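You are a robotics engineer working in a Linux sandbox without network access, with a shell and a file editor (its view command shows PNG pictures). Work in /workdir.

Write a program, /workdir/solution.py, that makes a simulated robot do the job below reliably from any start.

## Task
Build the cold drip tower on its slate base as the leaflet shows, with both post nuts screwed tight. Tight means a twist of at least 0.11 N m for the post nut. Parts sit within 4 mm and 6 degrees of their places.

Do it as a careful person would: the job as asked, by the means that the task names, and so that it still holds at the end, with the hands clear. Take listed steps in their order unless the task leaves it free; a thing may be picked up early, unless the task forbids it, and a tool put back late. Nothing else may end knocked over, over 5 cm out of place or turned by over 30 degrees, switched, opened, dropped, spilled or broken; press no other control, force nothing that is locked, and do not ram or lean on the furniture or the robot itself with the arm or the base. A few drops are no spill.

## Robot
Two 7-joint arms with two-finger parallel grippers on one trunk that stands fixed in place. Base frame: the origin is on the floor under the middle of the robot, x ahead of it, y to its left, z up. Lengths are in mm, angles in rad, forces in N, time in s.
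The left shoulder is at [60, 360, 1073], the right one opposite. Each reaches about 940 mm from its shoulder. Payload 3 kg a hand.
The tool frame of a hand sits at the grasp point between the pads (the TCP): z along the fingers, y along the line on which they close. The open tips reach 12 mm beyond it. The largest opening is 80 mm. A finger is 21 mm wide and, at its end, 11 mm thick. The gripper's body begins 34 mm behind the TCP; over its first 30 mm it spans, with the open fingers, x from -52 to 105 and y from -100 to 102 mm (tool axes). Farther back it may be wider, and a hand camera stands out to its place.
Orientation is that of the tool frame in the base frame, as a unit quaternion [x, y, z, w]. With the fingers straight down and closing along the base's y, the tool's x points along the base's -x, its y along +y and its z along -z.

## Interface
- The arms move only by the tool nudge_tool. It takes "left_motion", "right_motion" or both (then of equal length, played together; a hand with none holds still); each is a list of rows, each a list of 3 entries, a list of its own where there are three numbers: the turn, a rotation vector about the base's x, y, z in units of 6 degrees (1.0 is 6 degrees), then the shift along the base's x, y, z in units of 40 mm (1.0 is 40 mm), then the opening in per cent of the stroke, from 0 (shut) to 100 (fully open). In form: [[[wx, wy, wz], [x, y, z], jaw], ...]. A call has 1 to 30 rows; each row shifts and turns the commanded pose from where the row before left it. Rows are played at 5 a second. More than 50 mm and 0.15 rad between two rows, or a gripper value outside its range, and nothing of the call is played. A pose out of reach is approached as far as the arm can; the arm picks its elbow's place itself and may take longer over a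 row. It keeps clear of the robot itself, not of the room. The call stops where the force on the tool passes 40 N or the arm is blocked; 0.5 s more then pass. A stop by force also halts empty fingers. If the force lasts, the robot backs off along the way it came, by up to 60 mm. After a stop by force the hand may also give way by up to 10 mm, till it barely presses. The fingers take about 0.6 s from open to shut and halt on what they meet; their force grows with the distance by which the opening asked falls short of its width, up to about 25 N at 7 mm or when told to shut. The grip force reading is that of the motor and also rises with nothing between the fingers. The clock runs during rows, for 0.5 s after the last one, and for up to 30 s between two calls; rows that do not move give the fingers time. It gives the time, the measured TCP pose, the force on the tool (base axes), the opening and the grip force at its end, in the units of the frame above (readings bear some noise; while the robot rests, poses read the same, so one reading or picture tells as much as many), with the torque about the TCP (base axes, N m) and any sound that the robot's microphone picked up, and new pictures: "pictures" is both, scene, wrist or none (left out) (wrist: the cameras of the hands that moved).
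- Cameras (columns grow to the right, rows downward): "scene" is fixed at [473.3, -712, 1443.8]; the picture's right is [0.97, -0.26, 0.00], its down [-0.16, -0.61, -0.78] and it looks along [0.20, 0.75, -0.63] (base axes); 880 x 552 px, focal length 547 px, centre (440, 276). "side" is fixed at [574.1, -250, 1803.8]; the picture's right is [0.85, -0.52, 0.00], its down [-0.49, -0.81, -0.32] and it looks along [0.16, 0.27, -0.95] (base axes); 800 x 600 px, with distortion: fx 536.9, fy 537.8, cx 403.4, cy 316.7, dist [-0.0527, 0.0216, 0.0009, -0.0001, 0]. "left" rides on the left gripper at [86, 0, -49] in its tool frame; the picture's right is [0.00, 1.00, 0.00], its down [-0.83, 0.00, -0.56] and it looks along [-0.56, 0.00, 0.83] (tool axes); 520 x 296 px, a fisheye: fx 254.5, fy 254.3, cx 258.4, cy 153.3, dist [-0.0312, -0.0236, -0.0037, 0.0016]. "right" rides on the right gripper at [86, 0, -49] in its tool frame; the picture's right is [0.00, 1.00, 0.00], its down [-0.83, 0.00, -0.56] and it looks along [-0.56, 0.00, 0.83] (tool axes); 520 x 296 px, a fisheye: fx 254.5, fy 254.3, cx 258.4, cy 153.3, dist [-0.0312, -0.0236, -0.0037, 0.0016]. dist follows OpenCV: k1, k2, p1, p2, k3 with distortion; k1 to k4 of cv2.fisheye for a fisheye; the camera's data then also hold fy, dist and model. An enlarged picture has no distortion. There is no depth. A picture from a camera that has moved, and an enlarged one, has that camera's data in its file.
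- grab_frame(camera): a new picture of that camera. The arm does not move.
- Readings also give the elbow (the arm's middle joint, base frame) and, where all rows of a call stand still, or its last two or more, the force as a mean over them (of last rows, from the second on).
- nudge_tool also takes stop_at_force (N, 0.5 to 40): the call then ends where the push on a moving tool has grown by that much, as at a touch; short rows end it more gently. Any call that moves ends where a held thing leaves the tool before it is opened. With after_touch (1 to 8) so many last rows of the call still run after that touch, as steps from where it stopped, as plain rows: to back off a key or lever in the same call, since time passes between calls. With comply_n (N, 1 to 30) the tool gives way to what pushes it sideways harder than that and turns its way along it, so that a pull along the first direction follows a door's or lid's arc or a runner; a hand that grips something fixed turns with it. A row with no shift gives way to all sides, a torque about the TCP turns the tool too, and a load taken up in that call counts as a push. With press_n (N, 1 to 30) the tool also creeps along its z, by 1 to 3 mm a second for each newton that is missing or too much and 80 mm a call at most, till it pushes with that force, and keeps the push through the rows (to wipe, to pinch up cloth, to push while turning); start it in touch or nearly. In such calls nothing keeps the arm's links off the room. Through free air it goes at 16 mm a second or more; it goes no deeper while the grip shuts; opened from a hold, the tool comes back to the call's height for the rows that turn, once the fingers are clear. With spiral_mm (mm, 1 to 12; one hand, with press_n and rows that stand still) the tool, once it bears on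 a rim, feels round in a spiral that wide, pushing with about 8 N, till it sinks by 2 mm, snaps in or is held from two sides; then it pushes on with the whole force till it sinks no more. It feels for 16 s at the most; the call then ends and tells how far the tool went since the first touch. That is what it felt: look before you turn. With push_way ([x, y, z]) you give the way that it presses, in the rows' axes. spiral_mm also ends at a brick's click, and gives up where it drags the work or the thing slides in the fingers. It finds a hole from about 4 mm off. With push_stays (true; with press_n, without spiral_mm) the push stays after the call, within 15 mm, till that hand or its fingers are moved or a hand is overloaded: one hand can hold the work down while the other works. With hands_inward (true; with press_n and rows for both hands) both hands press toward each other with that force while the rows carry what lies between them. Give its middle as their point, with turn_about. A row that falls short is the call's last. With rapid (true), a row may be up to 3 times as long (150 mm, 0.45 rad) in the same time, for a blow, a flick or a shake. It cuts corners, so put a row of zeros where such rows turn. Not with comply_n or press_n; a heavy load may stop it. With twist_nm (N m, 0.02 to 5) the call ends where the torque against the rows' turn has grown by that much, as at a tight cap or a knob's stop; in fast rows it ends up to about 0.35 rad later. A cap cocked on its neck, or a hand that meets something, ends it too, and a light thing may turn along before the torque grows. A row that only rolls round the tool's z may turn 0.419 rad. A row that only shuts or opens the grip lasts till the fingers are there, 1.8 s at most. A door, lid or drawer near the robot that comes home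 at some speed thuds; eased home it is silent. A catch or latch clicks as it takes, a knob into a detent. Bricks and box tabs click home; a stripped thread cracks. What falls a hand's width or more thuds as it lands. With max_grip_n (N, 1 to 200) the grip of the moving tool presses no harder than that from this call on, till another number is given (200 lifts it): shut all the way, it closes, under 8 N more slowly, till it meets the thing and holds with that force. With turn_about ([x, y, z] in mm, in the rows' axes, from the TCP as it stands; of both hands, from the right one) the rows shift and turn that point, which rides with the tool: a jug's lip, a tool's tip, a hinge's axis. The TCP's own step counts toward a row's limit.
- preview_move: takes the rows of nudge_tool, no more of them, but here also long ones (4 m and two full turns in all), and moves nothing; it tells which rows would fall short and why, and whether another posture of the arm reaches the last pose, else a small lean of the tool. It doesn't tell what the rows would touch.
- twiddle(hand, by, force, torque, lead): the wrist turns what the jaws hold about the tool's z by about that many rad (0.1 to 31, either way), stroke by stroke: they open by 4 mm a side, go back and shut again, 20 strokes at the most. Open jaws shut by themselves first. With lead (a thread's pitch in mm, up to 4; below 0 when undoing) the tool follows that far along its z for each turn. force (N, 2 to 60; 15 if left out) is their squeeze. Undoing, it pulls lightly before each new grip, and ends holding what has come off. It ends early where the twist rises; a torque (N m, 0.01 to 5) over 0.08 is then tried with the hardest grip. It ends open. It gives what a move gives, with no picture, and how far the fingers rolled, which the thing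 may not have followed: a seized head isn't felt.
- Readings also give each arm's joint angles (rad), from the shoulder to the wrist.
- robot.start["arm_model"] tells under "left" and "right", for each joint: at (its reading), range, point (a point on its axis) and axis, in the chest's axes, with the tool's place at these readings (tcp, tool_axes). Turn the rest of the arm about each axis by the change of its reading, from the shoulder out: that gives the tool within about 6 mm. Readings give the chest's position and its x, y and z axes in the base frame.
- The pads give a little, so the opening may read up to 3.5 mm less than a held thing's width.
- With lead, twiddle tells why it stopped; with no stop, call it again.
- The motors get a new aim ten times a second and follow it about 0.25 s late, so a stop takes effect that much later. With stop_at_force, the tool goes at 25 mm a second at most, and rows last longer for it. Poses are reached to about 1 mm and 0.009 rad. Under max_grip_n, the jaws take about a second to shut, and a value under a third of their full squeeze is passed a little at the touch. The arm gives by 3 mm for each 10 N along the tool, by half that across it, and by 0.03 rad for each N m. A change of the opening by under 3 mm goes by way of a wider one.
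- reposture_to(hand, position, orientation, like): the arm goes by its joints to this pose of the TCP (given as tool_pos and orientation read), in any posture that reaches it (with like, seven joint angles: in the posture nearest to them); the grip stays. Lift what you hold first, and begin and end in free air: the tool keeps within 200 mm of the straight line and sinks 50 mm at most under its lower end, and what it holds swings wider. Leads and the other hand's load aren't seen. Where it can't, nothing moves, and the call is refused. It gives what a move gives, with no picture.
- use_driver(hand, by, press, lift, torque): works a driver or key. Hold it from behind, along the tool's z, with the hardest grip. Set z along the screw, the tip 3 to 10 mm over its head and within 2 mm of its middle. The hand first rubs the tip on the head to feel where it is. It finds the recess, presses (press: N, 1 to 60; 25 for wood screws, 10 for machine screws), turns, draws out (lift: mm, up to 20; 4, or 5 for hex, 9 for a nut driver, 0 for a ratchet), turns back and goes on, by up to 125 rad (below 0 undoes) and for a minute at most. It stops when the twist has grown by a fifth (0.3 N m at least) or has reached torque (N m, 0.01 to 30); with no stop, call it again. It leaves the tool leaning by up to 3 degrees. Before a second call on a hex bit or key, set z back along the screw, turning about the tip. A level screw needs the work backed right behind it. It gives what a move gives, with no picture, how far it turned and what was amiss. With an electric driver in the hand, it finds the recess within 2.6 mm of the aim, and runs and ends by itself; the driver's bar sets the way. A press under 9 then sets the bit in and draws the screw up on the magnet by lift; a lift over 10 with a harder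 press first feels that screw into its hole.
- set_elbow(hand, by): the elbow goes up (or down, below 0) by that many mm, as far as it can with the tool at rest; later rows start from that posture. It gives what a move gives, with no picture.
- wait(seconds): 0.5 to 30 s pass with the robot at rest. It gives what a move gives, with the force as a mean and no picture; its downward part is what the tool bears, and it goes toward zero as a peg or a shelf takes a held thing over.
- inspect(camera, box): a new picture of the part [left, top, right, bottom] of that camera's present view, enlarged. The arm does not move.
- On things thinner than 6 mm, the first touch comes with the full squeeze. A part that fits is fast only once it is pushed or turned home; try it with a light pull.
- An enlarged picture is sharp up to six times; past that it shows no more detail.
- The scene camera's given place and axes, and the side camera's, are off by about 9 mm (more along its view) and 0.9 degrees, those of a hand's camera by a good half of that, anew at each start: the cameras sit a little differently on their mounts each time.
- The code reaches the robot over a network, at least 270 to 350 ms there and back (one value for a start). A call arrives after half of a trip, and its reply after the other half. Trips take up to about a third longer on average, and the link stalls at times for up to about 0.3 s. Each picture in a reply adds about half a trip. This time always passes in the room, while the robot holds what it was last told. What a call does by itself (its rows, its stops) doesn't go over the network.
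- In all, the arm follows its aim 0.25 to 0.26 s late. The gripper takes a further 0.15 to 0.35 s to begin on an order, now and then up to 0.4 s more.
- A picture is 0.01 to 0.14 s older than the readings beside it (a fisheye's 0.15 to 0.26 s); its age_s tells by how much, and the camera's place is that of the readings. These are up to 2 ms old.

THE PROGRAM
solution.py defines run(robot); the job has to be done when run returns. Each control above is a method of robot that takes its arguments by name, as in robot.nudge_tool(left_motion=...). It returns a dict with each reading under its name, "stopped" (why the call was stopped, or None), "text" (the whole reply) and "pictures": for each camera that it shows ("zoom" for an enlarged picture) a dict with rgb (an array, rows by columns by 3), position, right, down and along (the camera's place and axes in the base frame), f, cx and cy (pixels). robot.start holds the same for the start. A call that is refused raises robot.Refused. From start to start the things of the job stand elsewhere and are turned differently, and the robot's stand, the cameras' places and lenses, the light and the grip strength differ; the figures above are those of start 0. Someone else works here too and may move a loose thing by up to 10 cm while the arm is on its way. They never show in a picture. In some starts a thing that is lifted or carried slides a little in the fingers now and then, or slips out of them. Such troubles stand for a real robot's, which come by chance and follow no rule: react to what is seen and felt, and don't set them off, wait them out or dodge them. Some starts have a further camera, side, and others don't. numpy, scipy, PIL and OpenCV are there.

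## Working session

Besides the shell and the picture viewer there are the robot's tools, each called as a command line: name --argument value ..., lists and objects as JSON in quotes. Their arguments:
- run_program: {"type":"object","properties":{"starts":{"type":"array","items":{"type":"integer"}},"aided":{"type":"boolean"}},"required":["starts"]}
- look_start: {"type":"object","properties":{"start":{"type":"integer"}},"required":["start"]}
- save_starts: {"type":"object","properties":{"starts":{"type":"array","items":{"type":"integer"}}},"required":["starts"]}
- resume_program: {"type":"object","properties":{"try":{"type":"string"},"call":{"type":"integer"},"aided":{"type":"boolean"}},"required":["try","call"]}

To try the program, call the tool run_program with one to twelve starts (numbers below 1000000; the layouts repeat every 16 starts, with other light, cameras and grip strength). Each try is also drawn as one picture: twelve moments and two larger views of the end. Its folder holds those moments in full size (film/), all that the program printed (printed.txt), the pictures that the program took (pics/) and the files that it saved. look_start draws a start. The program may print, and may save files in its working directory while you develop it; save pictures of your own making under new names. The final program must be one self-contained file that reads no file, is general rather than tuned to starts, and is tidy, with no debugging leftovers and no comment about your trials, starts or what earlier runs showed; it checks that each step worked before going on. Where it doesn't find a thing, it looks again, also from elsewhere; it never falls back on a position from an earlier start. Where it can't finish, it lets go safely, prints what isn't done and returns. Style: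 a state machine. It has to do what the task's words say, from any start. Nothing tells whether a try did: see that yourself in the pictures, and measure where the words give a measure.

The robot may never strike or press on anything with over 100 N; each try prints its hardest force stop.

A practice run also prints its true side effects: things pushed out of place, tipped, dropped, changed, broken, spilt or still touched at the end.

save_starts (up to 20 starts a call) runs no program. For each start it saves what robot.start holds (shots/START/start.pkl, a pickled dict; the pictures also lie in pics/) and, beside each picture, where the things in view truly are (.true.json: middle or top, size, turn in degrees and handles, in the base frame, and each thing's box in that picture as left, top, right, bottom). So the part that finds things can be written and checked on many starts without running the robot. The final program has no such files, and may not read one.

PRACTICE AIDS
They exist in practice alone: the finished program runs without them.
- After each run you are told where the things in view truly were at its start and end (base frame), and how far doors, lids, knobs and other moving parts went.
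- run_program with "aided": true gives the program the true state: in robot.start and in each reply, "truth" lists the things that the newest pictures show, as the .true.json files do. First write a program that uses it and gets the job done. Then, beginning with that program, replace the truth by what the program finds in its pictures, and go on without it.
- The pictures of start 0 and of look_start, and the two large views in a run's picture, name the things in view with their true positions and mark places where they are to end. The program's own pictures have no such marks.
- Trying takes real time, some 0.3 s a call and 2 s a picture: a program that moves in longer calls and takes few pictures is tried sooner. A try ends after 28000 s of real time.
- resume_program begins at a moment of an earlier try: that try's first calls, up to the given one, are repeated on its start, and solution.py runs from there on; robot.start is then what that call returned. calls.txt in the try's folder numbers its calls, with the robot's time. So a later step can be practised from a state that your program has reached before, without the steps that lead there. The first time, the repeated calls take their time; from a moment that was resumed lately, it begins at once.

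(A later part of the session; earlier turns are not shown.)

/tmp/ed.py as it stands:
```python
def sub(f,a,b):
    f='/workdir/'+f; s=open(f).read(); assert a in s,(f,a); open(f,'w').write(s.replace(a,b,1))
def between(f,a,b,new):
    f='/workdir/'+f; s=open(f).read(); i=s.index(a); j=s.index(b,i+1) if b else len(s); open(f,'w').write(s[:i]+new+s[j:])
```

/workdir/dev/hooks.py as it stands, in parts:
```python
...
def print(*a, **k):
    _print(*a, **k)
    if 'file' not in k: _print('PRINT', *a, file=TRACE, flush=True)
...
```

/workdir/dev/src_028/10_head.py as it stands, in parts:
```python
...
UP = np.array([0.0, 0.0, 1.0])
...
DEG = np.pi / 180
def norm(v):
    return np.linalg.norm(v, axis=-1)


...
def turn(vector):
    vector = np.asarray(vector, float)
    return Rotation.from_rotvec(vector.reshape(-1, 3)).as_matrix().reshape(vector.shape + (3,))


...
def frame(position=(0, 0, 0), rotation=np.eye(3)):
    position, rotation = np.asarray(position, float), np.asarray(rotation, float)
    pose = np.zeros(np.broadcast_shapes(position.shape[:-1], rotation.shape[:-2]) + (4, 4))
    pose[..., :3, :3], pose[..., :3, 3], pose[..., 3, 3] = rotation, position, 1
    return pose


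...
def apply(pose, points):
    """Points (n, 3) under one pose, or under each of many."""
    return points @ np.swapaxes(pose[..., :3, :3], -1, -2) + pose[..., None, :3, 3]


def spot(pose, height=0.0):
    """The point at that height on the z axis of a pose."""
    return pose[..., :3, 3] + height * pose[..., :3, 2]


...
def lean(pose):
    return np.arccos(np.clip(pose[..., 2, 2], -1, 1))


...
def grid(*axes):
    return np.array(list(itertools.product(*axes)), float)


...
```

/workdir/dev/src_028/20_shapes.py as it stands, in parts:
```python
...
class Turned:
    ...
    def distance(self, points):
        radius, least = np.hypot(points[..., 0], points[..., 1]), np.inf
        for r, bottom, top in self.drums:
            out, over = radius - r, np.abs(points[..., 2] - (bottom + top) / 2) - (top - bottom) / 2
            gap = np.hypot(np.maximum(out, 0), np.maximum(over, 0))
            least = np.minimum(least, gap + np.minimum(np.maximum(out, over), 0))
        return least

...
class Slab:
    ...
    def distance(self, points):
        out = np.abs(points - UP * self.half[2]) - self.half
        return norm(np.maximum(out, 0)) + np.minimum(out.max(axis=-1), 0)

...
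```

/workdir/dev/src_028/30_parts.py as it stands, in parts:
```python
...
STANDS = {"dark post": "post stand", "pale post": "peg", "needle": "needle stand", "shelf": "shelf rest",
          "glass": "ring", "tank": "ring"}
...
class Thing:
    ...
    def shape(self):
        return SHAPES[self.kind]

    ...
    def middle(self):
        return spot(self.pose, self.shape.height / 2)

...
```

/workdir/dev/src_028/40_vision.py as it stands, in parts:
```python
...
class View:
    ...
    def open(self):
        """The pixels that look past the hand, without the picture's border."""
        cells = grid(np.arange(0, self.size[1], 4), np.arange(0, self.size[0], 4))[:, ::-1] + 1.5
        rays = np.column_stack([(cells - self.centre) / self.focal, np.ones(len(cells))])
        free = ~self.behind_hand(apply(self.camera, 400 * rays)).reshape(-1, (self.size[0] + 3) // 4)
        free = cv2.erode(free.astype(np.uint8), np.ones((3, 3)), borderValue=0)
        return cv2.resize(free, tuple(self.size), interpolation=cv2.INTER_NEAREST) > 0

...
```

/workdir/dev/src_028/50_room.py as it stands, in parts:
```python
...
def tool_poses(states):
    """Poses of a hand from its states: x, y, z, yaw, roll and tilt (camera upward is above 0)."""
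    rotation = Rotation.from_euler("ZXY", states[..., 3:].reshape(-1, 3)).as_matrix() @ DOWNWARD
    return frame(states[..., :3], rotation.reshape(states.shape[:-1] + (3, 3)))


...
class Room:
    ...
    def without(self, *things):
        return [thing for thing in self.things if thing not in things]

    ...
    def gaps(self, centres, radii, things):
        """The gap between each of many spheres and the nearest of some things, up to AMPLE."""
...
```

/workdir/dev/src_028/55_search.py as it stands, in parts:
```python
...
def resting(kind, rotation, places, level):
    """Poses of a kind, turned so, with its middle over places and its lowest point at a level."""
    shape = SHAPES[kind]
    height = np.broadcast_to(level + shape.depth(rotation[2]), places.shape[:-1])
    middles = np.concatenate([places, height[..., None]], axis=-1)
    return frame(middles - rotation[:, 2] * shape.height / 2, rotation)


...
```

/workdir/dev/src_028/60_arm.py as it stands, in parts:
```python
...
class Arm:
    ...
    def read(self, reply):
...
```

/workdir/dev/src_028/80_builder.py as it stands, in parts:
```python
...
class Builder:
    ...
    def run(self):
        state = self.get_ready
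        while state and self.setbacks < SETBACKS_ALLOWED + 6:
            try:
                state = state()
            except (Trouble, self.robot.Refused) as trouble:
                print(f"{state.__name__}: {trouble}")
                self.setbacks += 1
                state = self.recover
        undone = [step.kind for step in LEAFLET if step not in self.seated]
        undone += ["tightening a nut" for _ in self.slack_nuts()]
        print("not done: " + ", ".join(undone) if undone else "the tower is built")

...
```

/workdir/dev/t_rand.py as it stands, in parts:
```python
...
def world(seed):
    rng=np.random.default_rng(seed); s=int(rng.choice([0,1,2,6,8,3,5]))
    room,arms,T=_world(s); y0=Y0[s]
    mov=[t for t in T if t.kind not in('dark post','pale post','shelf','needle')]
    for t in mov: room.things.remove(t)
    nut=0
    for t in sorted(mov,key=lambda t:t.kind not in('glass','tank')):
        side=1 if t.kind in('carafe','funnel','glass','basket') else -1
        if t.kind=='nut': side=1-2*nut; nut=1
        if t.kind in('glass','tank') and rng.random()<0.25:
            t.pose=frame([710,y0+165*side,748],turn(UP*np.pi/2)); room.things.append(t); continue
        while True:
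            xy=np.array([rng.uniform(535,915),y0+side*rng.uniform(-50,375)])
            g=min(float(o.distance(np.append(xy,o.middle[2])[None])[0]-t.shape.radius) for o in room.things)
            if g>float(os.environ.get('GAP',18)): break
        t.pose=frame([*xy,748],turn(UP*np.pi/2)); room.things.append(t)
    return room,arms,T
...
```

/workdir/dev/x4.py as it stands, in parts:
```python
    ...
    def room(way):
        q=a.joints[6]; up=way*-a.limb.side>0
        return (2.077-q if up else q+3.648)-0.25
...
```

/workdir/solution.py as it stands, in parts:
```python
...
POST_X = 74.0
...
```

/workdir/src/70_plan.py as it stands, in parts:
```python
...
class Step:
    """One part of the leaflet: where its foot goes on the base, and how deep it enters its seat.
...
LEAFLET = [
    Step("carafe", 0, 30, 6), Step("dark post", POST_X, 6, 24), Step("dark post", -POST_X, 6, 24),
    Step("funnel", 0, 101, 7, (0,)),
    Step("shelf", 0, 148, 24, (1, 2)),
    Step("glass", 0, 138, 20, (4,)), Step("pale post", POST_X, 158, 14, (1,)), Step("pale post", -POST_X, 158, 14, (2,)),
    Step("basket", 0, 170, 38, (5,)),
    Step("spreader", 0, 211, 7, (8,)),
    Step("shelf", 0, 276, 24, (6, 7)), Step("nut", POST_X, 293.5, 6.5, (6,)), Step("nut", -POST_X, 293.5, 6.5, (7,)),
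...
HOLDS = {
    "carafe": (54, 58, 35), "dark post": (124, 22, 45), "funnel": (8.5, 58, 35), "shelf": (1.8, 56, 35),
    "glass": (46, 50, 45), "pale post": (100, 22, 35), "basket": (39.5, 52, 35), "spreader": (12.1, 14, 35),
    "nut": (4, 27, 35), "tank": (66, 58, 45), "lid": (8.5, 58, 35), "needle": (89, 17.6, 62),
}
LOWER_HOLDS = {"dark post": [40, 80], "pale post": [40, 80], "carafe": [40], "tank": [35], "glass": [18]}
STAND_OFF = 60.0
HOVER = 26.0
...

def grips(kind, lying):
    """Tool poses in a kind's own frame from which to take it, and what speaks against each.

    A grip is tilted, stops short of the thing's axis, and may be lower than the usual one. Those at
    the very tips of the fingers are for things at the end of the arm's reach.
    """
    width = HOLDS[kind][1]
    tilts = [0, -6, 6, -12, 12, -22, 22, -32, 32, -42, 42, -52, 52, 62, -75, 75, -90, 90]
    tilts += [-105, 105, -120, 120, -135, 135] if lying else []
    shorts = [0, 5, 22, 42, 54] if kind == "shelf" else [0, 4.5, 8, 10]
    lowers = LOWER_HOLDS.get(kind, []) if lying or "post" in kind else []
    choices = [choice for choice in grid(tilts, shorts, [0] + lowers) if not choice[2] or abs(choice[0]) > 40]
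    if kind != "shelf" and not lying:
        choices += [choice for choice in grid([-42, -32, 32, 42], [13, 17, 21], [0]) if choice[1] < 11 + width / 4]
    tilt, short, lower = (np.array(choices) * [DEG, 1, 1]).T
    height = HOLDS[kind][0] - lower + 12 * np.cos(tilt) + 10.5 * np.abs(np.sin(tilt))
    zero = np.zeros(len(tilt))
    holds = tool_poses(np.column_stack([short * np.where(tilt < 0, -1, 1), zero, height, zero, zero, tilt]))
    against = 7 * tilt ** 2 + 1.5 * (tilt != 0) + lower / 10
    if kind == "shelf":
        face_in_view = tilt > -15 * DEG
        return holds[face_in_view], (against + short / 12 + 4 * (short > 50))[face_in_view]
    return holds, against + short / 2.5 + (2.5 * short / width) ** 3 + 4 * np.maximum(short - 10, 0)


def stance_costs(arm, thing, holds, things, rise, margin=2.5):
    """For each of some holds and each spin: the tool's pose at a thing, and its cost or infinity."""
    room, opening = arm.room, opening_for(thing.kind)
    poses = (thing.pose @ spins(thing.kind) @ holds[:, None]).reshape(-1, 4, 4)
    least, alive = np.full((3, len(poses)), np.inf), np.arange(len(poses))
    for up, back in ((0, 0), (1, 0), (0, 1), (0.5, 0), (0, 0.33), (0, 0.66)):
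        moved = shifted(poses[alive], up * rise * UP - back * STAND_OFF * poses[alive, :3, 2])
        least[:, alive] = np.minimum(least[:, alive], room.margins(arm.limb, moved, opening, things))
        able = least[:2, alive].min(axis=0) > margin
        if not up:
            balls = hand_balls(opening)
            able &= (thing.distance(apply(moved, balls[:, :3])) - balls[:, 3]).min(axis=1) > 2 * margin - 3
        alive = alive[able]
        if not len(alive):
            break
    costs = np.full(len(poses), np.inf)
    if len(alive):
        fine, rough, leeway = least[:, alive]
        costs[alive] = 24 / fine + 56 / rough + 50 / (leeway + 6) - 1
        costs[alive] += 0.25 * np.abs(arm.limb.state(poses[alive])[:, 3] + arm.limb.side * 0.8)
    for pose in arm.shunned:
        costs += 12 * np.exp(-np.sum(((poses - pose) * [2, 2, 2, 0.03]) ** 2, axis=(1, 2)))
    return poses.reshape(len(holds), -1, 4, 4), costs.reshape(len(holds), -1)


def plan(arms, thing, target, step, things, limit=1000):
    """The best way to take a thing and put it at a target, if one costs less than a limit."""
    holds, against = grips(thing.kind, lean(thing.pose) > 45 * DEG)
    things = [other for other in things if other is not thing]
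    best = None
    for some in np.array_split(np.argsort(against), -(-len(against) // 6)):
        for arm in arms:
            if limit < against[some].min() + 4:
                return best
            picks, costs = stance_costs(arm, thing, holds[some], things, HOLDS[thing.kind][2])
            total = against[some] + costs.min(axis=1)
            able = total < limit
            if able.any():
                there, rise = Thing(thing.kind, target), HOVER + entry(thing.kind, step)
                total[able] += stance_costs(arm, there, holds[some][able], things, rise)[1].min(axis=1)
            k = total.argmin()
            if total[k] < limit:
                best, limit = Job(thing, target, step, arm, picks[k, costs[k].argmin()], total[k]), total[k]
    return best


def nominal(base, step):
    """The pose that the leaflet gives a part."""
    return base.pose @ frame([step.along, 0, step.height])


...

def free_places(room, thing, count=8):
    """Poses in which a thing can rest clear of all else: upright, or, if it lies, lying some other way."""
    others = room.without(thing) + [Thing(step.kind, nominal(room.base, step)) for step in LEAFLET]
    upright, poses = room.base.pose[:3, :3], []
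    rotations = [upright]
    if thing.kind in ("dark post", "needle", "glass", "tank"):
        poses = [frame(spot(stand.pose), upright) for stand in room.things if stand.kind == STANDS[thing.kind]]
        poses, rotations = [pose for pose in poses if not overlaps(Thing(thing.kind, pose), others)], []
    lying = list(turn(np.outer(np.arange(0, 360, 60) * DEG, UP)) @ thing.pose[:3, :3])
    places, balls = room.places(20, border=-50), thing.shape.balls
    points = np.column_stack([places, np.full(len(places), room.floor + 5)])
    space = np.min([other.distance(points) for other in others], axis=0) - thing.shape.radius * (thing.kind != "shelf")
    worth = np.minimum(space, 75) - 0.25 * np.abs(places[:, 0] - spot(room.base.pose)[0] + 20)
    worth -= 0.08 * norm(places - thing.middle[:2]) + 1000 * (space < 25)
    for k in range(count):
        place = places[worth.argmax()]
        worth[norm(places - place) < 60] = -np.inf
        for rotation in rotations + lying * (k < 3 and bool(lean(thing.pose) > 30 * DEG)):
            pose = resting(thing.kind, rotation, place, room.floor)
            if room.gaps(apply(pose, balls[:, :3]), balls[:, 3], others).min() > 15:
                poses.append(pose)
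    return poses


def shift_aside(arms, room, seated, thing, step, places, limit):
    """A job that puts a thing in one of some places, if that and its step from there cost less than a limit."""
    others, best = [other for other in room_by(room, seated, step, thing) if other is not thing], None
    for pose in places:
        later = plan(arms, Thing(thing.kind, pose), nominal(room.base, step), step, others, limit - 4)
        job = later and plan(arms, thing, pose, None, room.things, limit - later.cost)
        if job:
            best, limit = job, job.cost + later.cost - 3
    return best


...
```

```bash
cd /workdir && python3 - <<'E'
exec(open('/tmp/ed.py').read())
between('src/70_plan.py','def grips(','def stance_costs(','''def grips(kind, lying, aside):
    """Tool poses in a kind's own frame from which to take it, and what speaks against each.

    A grip is tilted, stops short of the thing's axis, and may be lower than the usual one. Those at
    the very tips of the fingers only serve to move a thing aside from the end of the arm's reach.
    """
    tilts = [0, -6, 6, -12, 12, -22, 22, -32, 32, -42, 42, -52, 52, 62, -75, 75, -90, 90]
    tilts += [-105, 105, -120, 120, -135, 135] if lying else []
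    shorts = [0, 5, 22, 42, 54] if kind == "shelf" else [0, 4.5, 8, 10]
    lowers = LOWER_HOLDS.get(kind, []) if lying or "post" in kind else []
    choices = [choice for choice in grid(tilts, shorts, [0] + lowers) if not choice[2] or abs(choice[0]) > 40]
    if aside and not lying and kind in TIP_HOLDS:
        choices += list(grid([-42, 42], [13, 17, 21], [TIP_HOLDS[kind]]))
    tilt, short, lower = (np.array(choices) * [DEG, 1, 1]).T
    height = HOLDS[kind][0] - lower + 12 * np.cos(tilt) + 10.5 * np.abs(np.sin(tilt))
    zero = np.zeros(len(tilt))
    holds = tool_poses(np.column_stack([short * np.where(tilt < 0, -1, 1), zero, height, zero, zero, tilt]))
    against = 7 * tilt ** 2 + 1.5 * (tilt != 0) + lower / 10
    if kind == "shelf":
        face_in_view = tilt > -15 * DEG
        return holds[face_in_view], (against + short / 12 + 4 * (short > 50))[face_in_view]
    return holds, against + short / 2.5 + (2.5 * short / HOLDS[kind][1]) ** 3 + 4 * np.maximum(short - 10, 0)


''')
sub('src/70_plan.py','holds, against = grips(thing.kind, lean(thing.pose) > 45 * DEG)','holds, against = grips(thing.kind, lean(thing.pose) > 45 * DEG, step is None)')
sub('src/70_plan.py','''LOWER_HOLDS = {"dark post": [40, 80], "pale post": [40, 80], "carafe": [40], "tank": [35], "glass": [18]}
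''','''# How much lower than that a kind may be held from the side, and how much lower by the finger tips.
LOWER_HOLDS = {"dark post": [40, 80], "pale post": [40, 80], "carafe": [40], "tank": [35], "glass": [18]}
TIP_HOLDS = {"carafe": 0, "glass": 0, "tank": 0, "basket": 8}
''')
between('src/70_plan.py','def free_places(','def shift_aside(','''def free_places(room, thing, count=8):
    """Poses in which a thing can rest clear of all else: upright, or, if it lies, lying some other way."""
    others = room.without(thing) + [Thing(step.kind, nominal(room.base, step)) for step in LEAFLET]

    def gap_round(pose, stand=None):
        balls = thing.shape.balls
        return room.gaps(apply(pose, balls[:, :3]), balls[:, 3], [other for other in others if other is not stand]).min()

    upright, poses = room.base.pose[:3, :3], []
    rotations = [upright]
    if thing.kind in ("dark post", "needle", "glass", "tank"):
        stands = {stand: frame(spot(stand.pose), upright) for stand in others if stand.kind == STANDS[thing.kind]}
        poses, rotations = [pose for stand, pose in stands.items() if gap_round(pose, stand) > 5], []
    lying = list(turn(np.outer(np.arange(0, 360, 60) * DEG, UP)) @ thing.pose[:3, :3])
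    places = room.places(20, border=-50)
    points = np.column_stack([places, np.full(len(places), room.floor + 5)])
    space = np.min([other.distance(points) for other in others], axis=0) - thing.shape.radius * (thing.kind != "shelf")
    worth = np.minimum(space, 75) - 0.25 * np.abs(places[:, 0] - spot(room.base.pose)[0] + 20)
    worth -= 0.08 * norm(places - thing.middle[:2]) + 1000 * (space < 25)
    for k in range(count):
        place = places[worth.argmax()]
        worth[norm(places - place) < 60] = -np.inf
        for rotation in rotations + lying * (k < 3 and bool(lean(thing.pose) > 30 * DEG)):
            pose = resting(thing.kind, rotation, place, room.floor)
            if gap_round(pose) > 15:
                poses.append(pose)
    return poses


''')
E
grep -n "grips(" src/*.py dev/t_*.py | cut -c1-140; export OMP_NUM_THREADS=1 OPENBLAS_NUM_THREADS=1; (timeout 500 python3 dev/t_rand.py 102 104 108 124 107 109 > /tmp/r1.txt 2>&1 &) ; timeout 500 python3 dev/t_plan2.py 14 2 11 7 8 5 13 > /tmp/r2.txt 2>&1; sleep 20; cat /tmp/r1.txt /tmp/r2.txt | sed -E 's/\[[-0-9]+,[-0-9]+\]//g; s/<-?[0-9]+>-?[0-9]+ //g' | cut -c1-420
```

```text
src/70_plan.py:87:def grips(kind, lying, aside):
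src/70_plan.py:138:    holds, against = grips(thing.kind, lean(thing.pose) > 45 * DEG, step is None)
dev/t_far.py:9:        holds,against=grips(kind,False); best=(np.inf,)
dev/t_why.py:17:    print(kind,t.middle); holds,ag=grips(kind); op=opening_for(kind); others=room.without(t); out=[]
102 *glaR52t42s17 *nutR22t32s10 carL4 darL5t-12 darR5 funL26t52s10 sheR11s22 glaL6 palL3 palR3 basR9 sprR17 sheL19t32s42 nutL6 br-55 nutR5 br-65 tanR8t-32 lidR10t-22 neeR10t-22 101s
104 *sprR11t32 *nutR8 carR3 darL5t-12 darR5 funR7 sheR8 glaR6t-12 palL4 palR3 STUCK basket [[908, -18, 772]] y0=-140 74s
108 *glaL52t42s17 carL5 darL5 darR5 funL25t-12s4 sheL10t-12s5 glaR5 palL3 palR3 basL9 sprL11 sheR16t22s42 nutL5 br-55 nutR10t-22 br-65 tanR5 lidR7t-12 neeR10t-22 69s
124 carL3 darL5 darR5 funL8 sheR9t12 glaL9t-22 palL3 palR3 STUCK basket [[912, -11, 772]] y0=-40 62s
107 *carL34t-42s13 *nutR10t-6 carL4 darL5 darR5 funL7 sheL10t-12s5 glaL7t-22 palL3 palR3 basL9 sprR11 sheR16t22s42 nutL6 br-55 nutR7 br-65 tanL4 lidR9t-22 neeR10t-22 67s
109 *basR81t-42s21 carL4 darL5t-12 darR5 funL14t-6 sheR8t12 glaR4 palL3 palR3 basR11 sprR15 sheL18t32s42 nutL6 br-55 nutR6 br-65 tanR8t-22 lidR5 neeR10t-22 50s
14 *glaL21t42s8 carL4 darL5 darR5 funR7 sheL10t-12s5 glaR6 palL3 palR3 basL9 *sprR9t-22 sprR11 sheR16t32s22 nutR13t-22 br-55 nutL9t-22 br-65 tanR5 lidR8t-22 neeR10t-22 73s
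2 *glaR15t42 carL3 darL5 darR5 funL8 sheL12t-12s22 glaR5 palL3 palR3 basL8 sprR12 sheR15t22s42 nutL5 br-55 nutR12 br-65 tanR4 lidR7 neeR10t-22 51s
11 carL4 darL5t-12 darR5 funL8 sheR8t12 glaL15t-32s4 palL3 palR3 basR8 sprR11 sheL18t32s42 nutL5 br-55 nutL9t-22 br-65 tanR3 lidR10t32 neeR10t-22 46s
7 *basL10t32 carL6 darL5 darR5 funL7 sheR11t-12s5 glaL5 palL3 palR3 basL8 *sprR10t-22 sprR13 sheL15t22s42 nutL11t-42 br-55 nutR15t-6 br-65 tanL5 lidR8t-22 neeR10t-22 76s
8 *sheR18t32s42 carR4 darL5t-12 darR5 funL15 sheR8 glaL6t-12 palL4 palR3 basL13 sprR13 sheR4 nutL10t-22 br-55 nutR8t-22 br-65 tanR8t-22 lidR9t-22 neeR10t-22 43s
5 carL3 darL5 darR5 funL10 sheR12 glaL11t-22 palL3 palR3 basL9 sprR11 sheL16t22s42 nutL6 br-55 nutR6 br-65 tanR6t-22 lidR12 neeR10t-22 49s
13 *nutL10t12 carL3 darL5 darR5 funL7 sheR9t12 glaL9t-22 palL3 palR3 basR9 sprR13 sheL17t32 nutL5 br-55 nutL18t42 br-65 tanR4 lidR15t42 neeR10t-22 70s
```

```bash
cd /workdir && top -bn1 | head -12 | tail -6; python3 - <<'E'
exec(open('/tmp/ed.py').read())
sub('dev/t_rand.py',"            if g>float(os.environ.get('GAP',18)): break","""            g=min(float(o.distance(np.append(xy,o.middle[2])[None])[0]-t.shape.radius)+(17 if o.kind=='ring' else 0) for o in room.things)
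            home=np.array([605,y0+side*200]) if t.kind in('carafe','funnel','lid') else np.array([710,y0+side*200])
            if g>16 and norm(xy-home)<(220 if home[0]<700 else 300) and min(norm(xy-a.limb.shoulder[:2]) for a in arms)<(905 if t.kind in('glass','tank','basket') else 890): break""")
E
export OMP_NUM_THREADS=1 OPENBLAS_NUM_THREADS=1; (timeout 570 python3 dev/t_rand.py $(seq 200 2 260) > /tmp/r1.txt 2>&1 &) ; timeout 570 python3 dev/t_rand.py $(seq 201 2 261) > /tmp/r2.txt 2>&1; cat /tmp/r1.txt /tmp/r2.txt | sed -E 's/\[[-0-9]+,[-0-9]+\]//g; s/<-?[0-9]+>-?[0-9]+ //g' | cut -c1-300
```

```text
  PID USER      PR  NI    VIRT    RES    SHR S  %CPU  %MEM     TIME+ COMMAND
  925 root      20   0   31876  16356   4888 S   9.8   0.4   7:31.56 python3.13
    1 root      10 -10   69032  14088   9636 S   0.0   0.3   5:43.03 process_a+
    2 root      20   0       0      0      0 S   0.0   0.0   0:00.01 kthreadd
    3 root      20   0       0      0      0 S   0.0   0.0   0:00.00 pool_work+
    4 root       0 -20       0      0      0 I   0.0   0.0   0:00.00 kworker/R+
200 carL3 darL5 darR5 funR8 sheL10t-12s5 glaL4 palL3 palR3 basL14 sprR11 sheR16t22s42 nutR8t-22 br-55 nutL9t-22 br-65 tanR4 lidR7t-12 neeR10t-22 44s
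202 carL5 darL5 darR5 funL7 sheL9t12 glaL4 palL3 palR3 basL8 sprR12 sheR17t32s42 nutL15t42 br-45 nutR7t12 br-65 tanR5t-12 lidR8t-22 neeL10t-22 39s
204 *nutR9 carL3 darL5 darR5 funL7 sheL10t-12s5 glaL4 palL3 palR3 basL10 sprR28t42s4 sheR26t42s54 nutL9t-22 br-55 nutR6 br-65 tanR8t-32 lidR6 neeR10t-22 77s
206 *nutR7 carL4 darL5t-12 darR5 funL10 sheR8t12 glaL6t-12 palL3 palR3 *basL7t-22 basL9 *sprR10t-22 sprR10 sheL18t32s42 nutR7t-22 br-55 nutR5 br-65 tanR5t-12 lidR8 neeR10t-22 84s
208 *nutR19t32s4 carL4 darL5 darR5 funL7 sheR9t12 glaL4 palL3 palR3 *basL7t-22 basL9 sprL10 sheL16t22s42 nutR23t42s10 br-55 nutR8t-6 br-65 tanR4 lidR7t-12 neeR10t-22 102s
210 carL4 darL5 darR5 funL10 sheL9t12 glaL3 palL3 palR3 basL9 *sprR8t-22 sprR11 sheR27t42s54 nutR12t32 br-45 nutR7t-12 br-65 tanR8t-32 lidL7 neeL10t-22 65s
212 carL3 darL5 darR5 funL8 sheL10t-12 glaL9t-22 palL3 palR3 basL9 sprL10 sheR26t42s54 nutR8t-12 br-55 nutR5 br-65 tanR8t-32 lidR6 neeR10t-22 38s
214 carL4 darL5 darR5 funR8 sheL10t-12s5 glaL4 palL3 palR3 basL9 sprR12 sheR16t22s42 nutL5 br-55 nutR9t-22 br-65 tanL4 lidR11t-22 neeR10t-22 37s
216 carL4 darL5 darR5 funL14 sheR15s22 glaL4 palL3 palR3 basL10 sprR13 sheL16t22s42 nutL5 br-55 nutR8t22 br-65 tanR10t-32 lidR14t-6 neeR10t-22 50s
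201 *nutL9 carR4 darL5 darR5 funL19t-12s4 sheR21s42 glaL4 palL3 palR3 basL10 sprL15t-6 sheL16t22s42 nutL5 br-55 nutR7t-12 br-65 tanR11t-42 lidR6 neeR10t-22 66s
203 carL4 darL5 darR5 funL13 sheR9t12 glaR6 palL3 palR3 *basL7t-22 basL9 *sprR7t-12 sprL10 sheL16t22s42 nutL5 br-55 nutR7 br-65 tanR4 lidR6 neeR10t-22 77s
205 carL4 darL5t-12 darR5 funR7 sheR8t12 glaL6 palL3 palR3 basR8 *sprR8t22 sprR11 sheL18t32s42 nutL5 br-55 nutR5 br-65 tanR5 lidR10t32 neeR10t-22 62s
207 *sprR10t-12 carL4 darL5 darR5 funL8 sheL10t-12s5 glaL7t-22 palL3 palR3 basL8 sprR11 sheR16t22s42 nutL11t-22 br-55 nutR7t-12 br-65 tanL4 lidR8t-22 neeR10t-22 48s
209 *nutR9 carL5 darL5t-12 darR5 funL16t-12 sheR8 glaR3 palL4 palR3 *basL8t-32 basR9 sprR13 sheL28t42s54 nutL6 br-55 nutR7 br-65 tanR3 lidR7t-12 neeR10t-22 76s
211 carL4 darL5 darR5 funR13t-12 sheL9t12 glaL4 palL3 palR3 basL8 sprL16t-6 sheR17t32s42 nutL5 br-45 nutL6 br-65 tanR7t-22 lidR7t-12 neeL10t-22 48s
213 *nutL7 carL4 darL5 darR5 funL20t6s5 sheL9t12 glaL8t-22 palL3 palR3 basL9 sprR11 sheR17t32s42 nutL7 br-45 nutR9 br-65 tanR6t-12 lidR7t-12 neeL10t-22 63s
215 carL4 darL5 darR5 funL16t12 sheR9t12 glaL5 palL3 palR3 basR9 sprR11 sheL16t22s42 nutL6 br-55 nutR11t32 br-65 tanR4 lidR7t-12 neeR10t-22 43s
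217 carL4 darL5 darR5 funL10t6 sheL10t-12s5 glaL6 palL3 palR3 basL8 sprR12 sheR16t22s42 nutL7 br-55 nutR8 br-65 tanR5 lidL6 neeR10t-22 38s
```

```bash
cd /workdir && python3 - <<'E'
exec(open('/tmp/ed.py').read())
sub('src/80_builder.py',"except (Trouble, self.robot.Refused) as trouble:","except (Trouble, ValueError, self.robot.Refused) as trouble:")
sub('src/70_plan.py','''        balls = thing.shape.balls
        return room.gaps(apply(pose, balls[:, :3]), balls[:, 3], [other for other in others if other is not stand]).min()
''','''        balls, things = thing.shape.balls, [other for other in others if other is not stand]
        return room.gaps(apply(pose, balls[:, :3]), balls[:, 3], things).min()
''')
sub('src/70_plan.py','''    Step("glass", 0, 138, 20, (4,)), Step("pale post", POST_X, 158, 14, (1,)), Step("pale post", -POST_X, 158, 14, (2,)),
''','''    Step("glass", 0, 138, 20, (4,)),
    Step("pale post", POST_X, 158, 14, (1,)), Step("pale post", -POST_X, 158, 14, (2,)),
''')
E
python3 dev/build.py dev/hooks.py && timeout 300 python3 dev/t_smoke.py 2>&1 | tail -7 | cut -c1-120; python3 dev/build.py && awk 'length>120{print FILENAME": "FNR": "length}' solution.py; python3 -m pyflakes solution.py 2>&1 | head; grep -nE 'open\(|pickle|truth|import os|TODO|debug|start [0-9]|trial' solution.py; grep -nE '^\s*#|  # ' solution.py; python3 - <<'E'
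import ast,re
s=open('/workdir/solution.py').read(); t=ast.parse(s)
names=[n.name for n in ast.walk(t) if isinstance(n,(ast.FunctionDef,ast.ClassDef))]+[x.id for n in t.body if isinstance(n,ast.Assign) for tg in n.targets for x in ast.walk(tg) if isinstance(x,ast.Name)]
print('unused:',[n for n in names if len(re.findall(r'\b'+n+r'\b',s))<2])
E
cp -r src dev/src_030; md5sum solution.py
```

```text
2140 lines
dark post ['enter', 'insert', 'release', 'verify', 'note', 'choose', 1, 'recheck', 'seek']
dark post ['enter', 'insert', 'release', 'verify', 'the dark post is not seen in its place']
shelf ['enter', 'insert', 'release', 'verify', 'the shelf is not seen in its place']
shelf ['enter', 'insert', 'release', 'verify', 'the shelf is not seen in its place']
nut ['enter', 'insert', 'release', 'verify', 'the nut is not seen in its place']
nut ['enter', 'insert', 'release', 'verify', 'the nut is not seen in its place']
lid ['enter', 'insert', 'release', 'verify', 'the lid is not seen in its place']
2035 lines
python3.13: No module named pyflakes
407:    def open(self):
19:# ------------------------------------------------------------------------------------- geometry
109:# --------------------------------------------------------------------------------------- shapes
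280:# ---------------------------------------------------------------------------------------- parts
317:# Lightness, redness and blueness against the mat, and how much the lightness may vary.
350:# --------------------------------------------------------------------------------------- vision
634:# ----------------------------------------------------------------------------- room and routes
856:# --------------------------------------------------------------------------------------- search
956:# ----------------------------------------------------------------------------------------- arms
1153:# ------------------------------------------------------------------------------------- scouting
1309:# ---------------------------------------------------------------------------------------- plans
1339:# For each kind: how low the finger tips reach on it, its width there, and how far it is lifted.
1345:# How much lower than that a kind may be held from the side, and how much lower by the finger tips.
1614:# -------------------------------------------------------------------------------- state machine
1650:    # Choosing what to do
1698:    # Fetching
1798:    # Seating
1879:    # Screwing
1931:    # Checking
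1972:    # Setbacks
unused: []
c976d6cf65202601f9ab7a9bbf471ea1  solution.py
```

```bash
cd /workdir && grep -n '\.open\b' src/*.py && sed -i 's/def open(self):/def past_hand(self):/; s/\.open\[/.past_hand[/g' src/40_vision.py && grep -n '\.open\b\|past_hand' src/*.py | cut -c1-140; python3 dev/build.py dev/hooks.py && timeout 300 python3 dev/t_smoke.py 2>&1 | tail -3 | cut -c1-120; python3 dev/build.py && rm -rf dev/src_030 && cp -r src dev/src_030 && cp solution.py dev/solution_030.py; md5sum solution.py; tail -5 solution.py
```

```text
src/40_vision.py:98:        shown = self.open[rows, columns]
src/40_vision.py:160:    shown = view.open[rows, columns] | (not whole)
src/40_vision.py:60:    def past_hand(self):
src/40_vision.py:98:        shown = self.past_hand[rows, columns]
src/40_vision.py:160:    shown = view.past_hand[rows, columns] | (not whole)
2140 lines
nut ['enter', 'insert', 'release', 'verify', 'the nut is not seen in its place']
nut ['enter', 'insert', 'release', 'verify', 'the nut is not seen in its place']
lid ['enter', 'insert', 'release', 'verify', 'the lid is not seen in its place']
2035 lines
fec7189516222826f5f6d8302544bba7  solution.py
        return self.choose


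def run(robot):
    Builder(robot).run()
```

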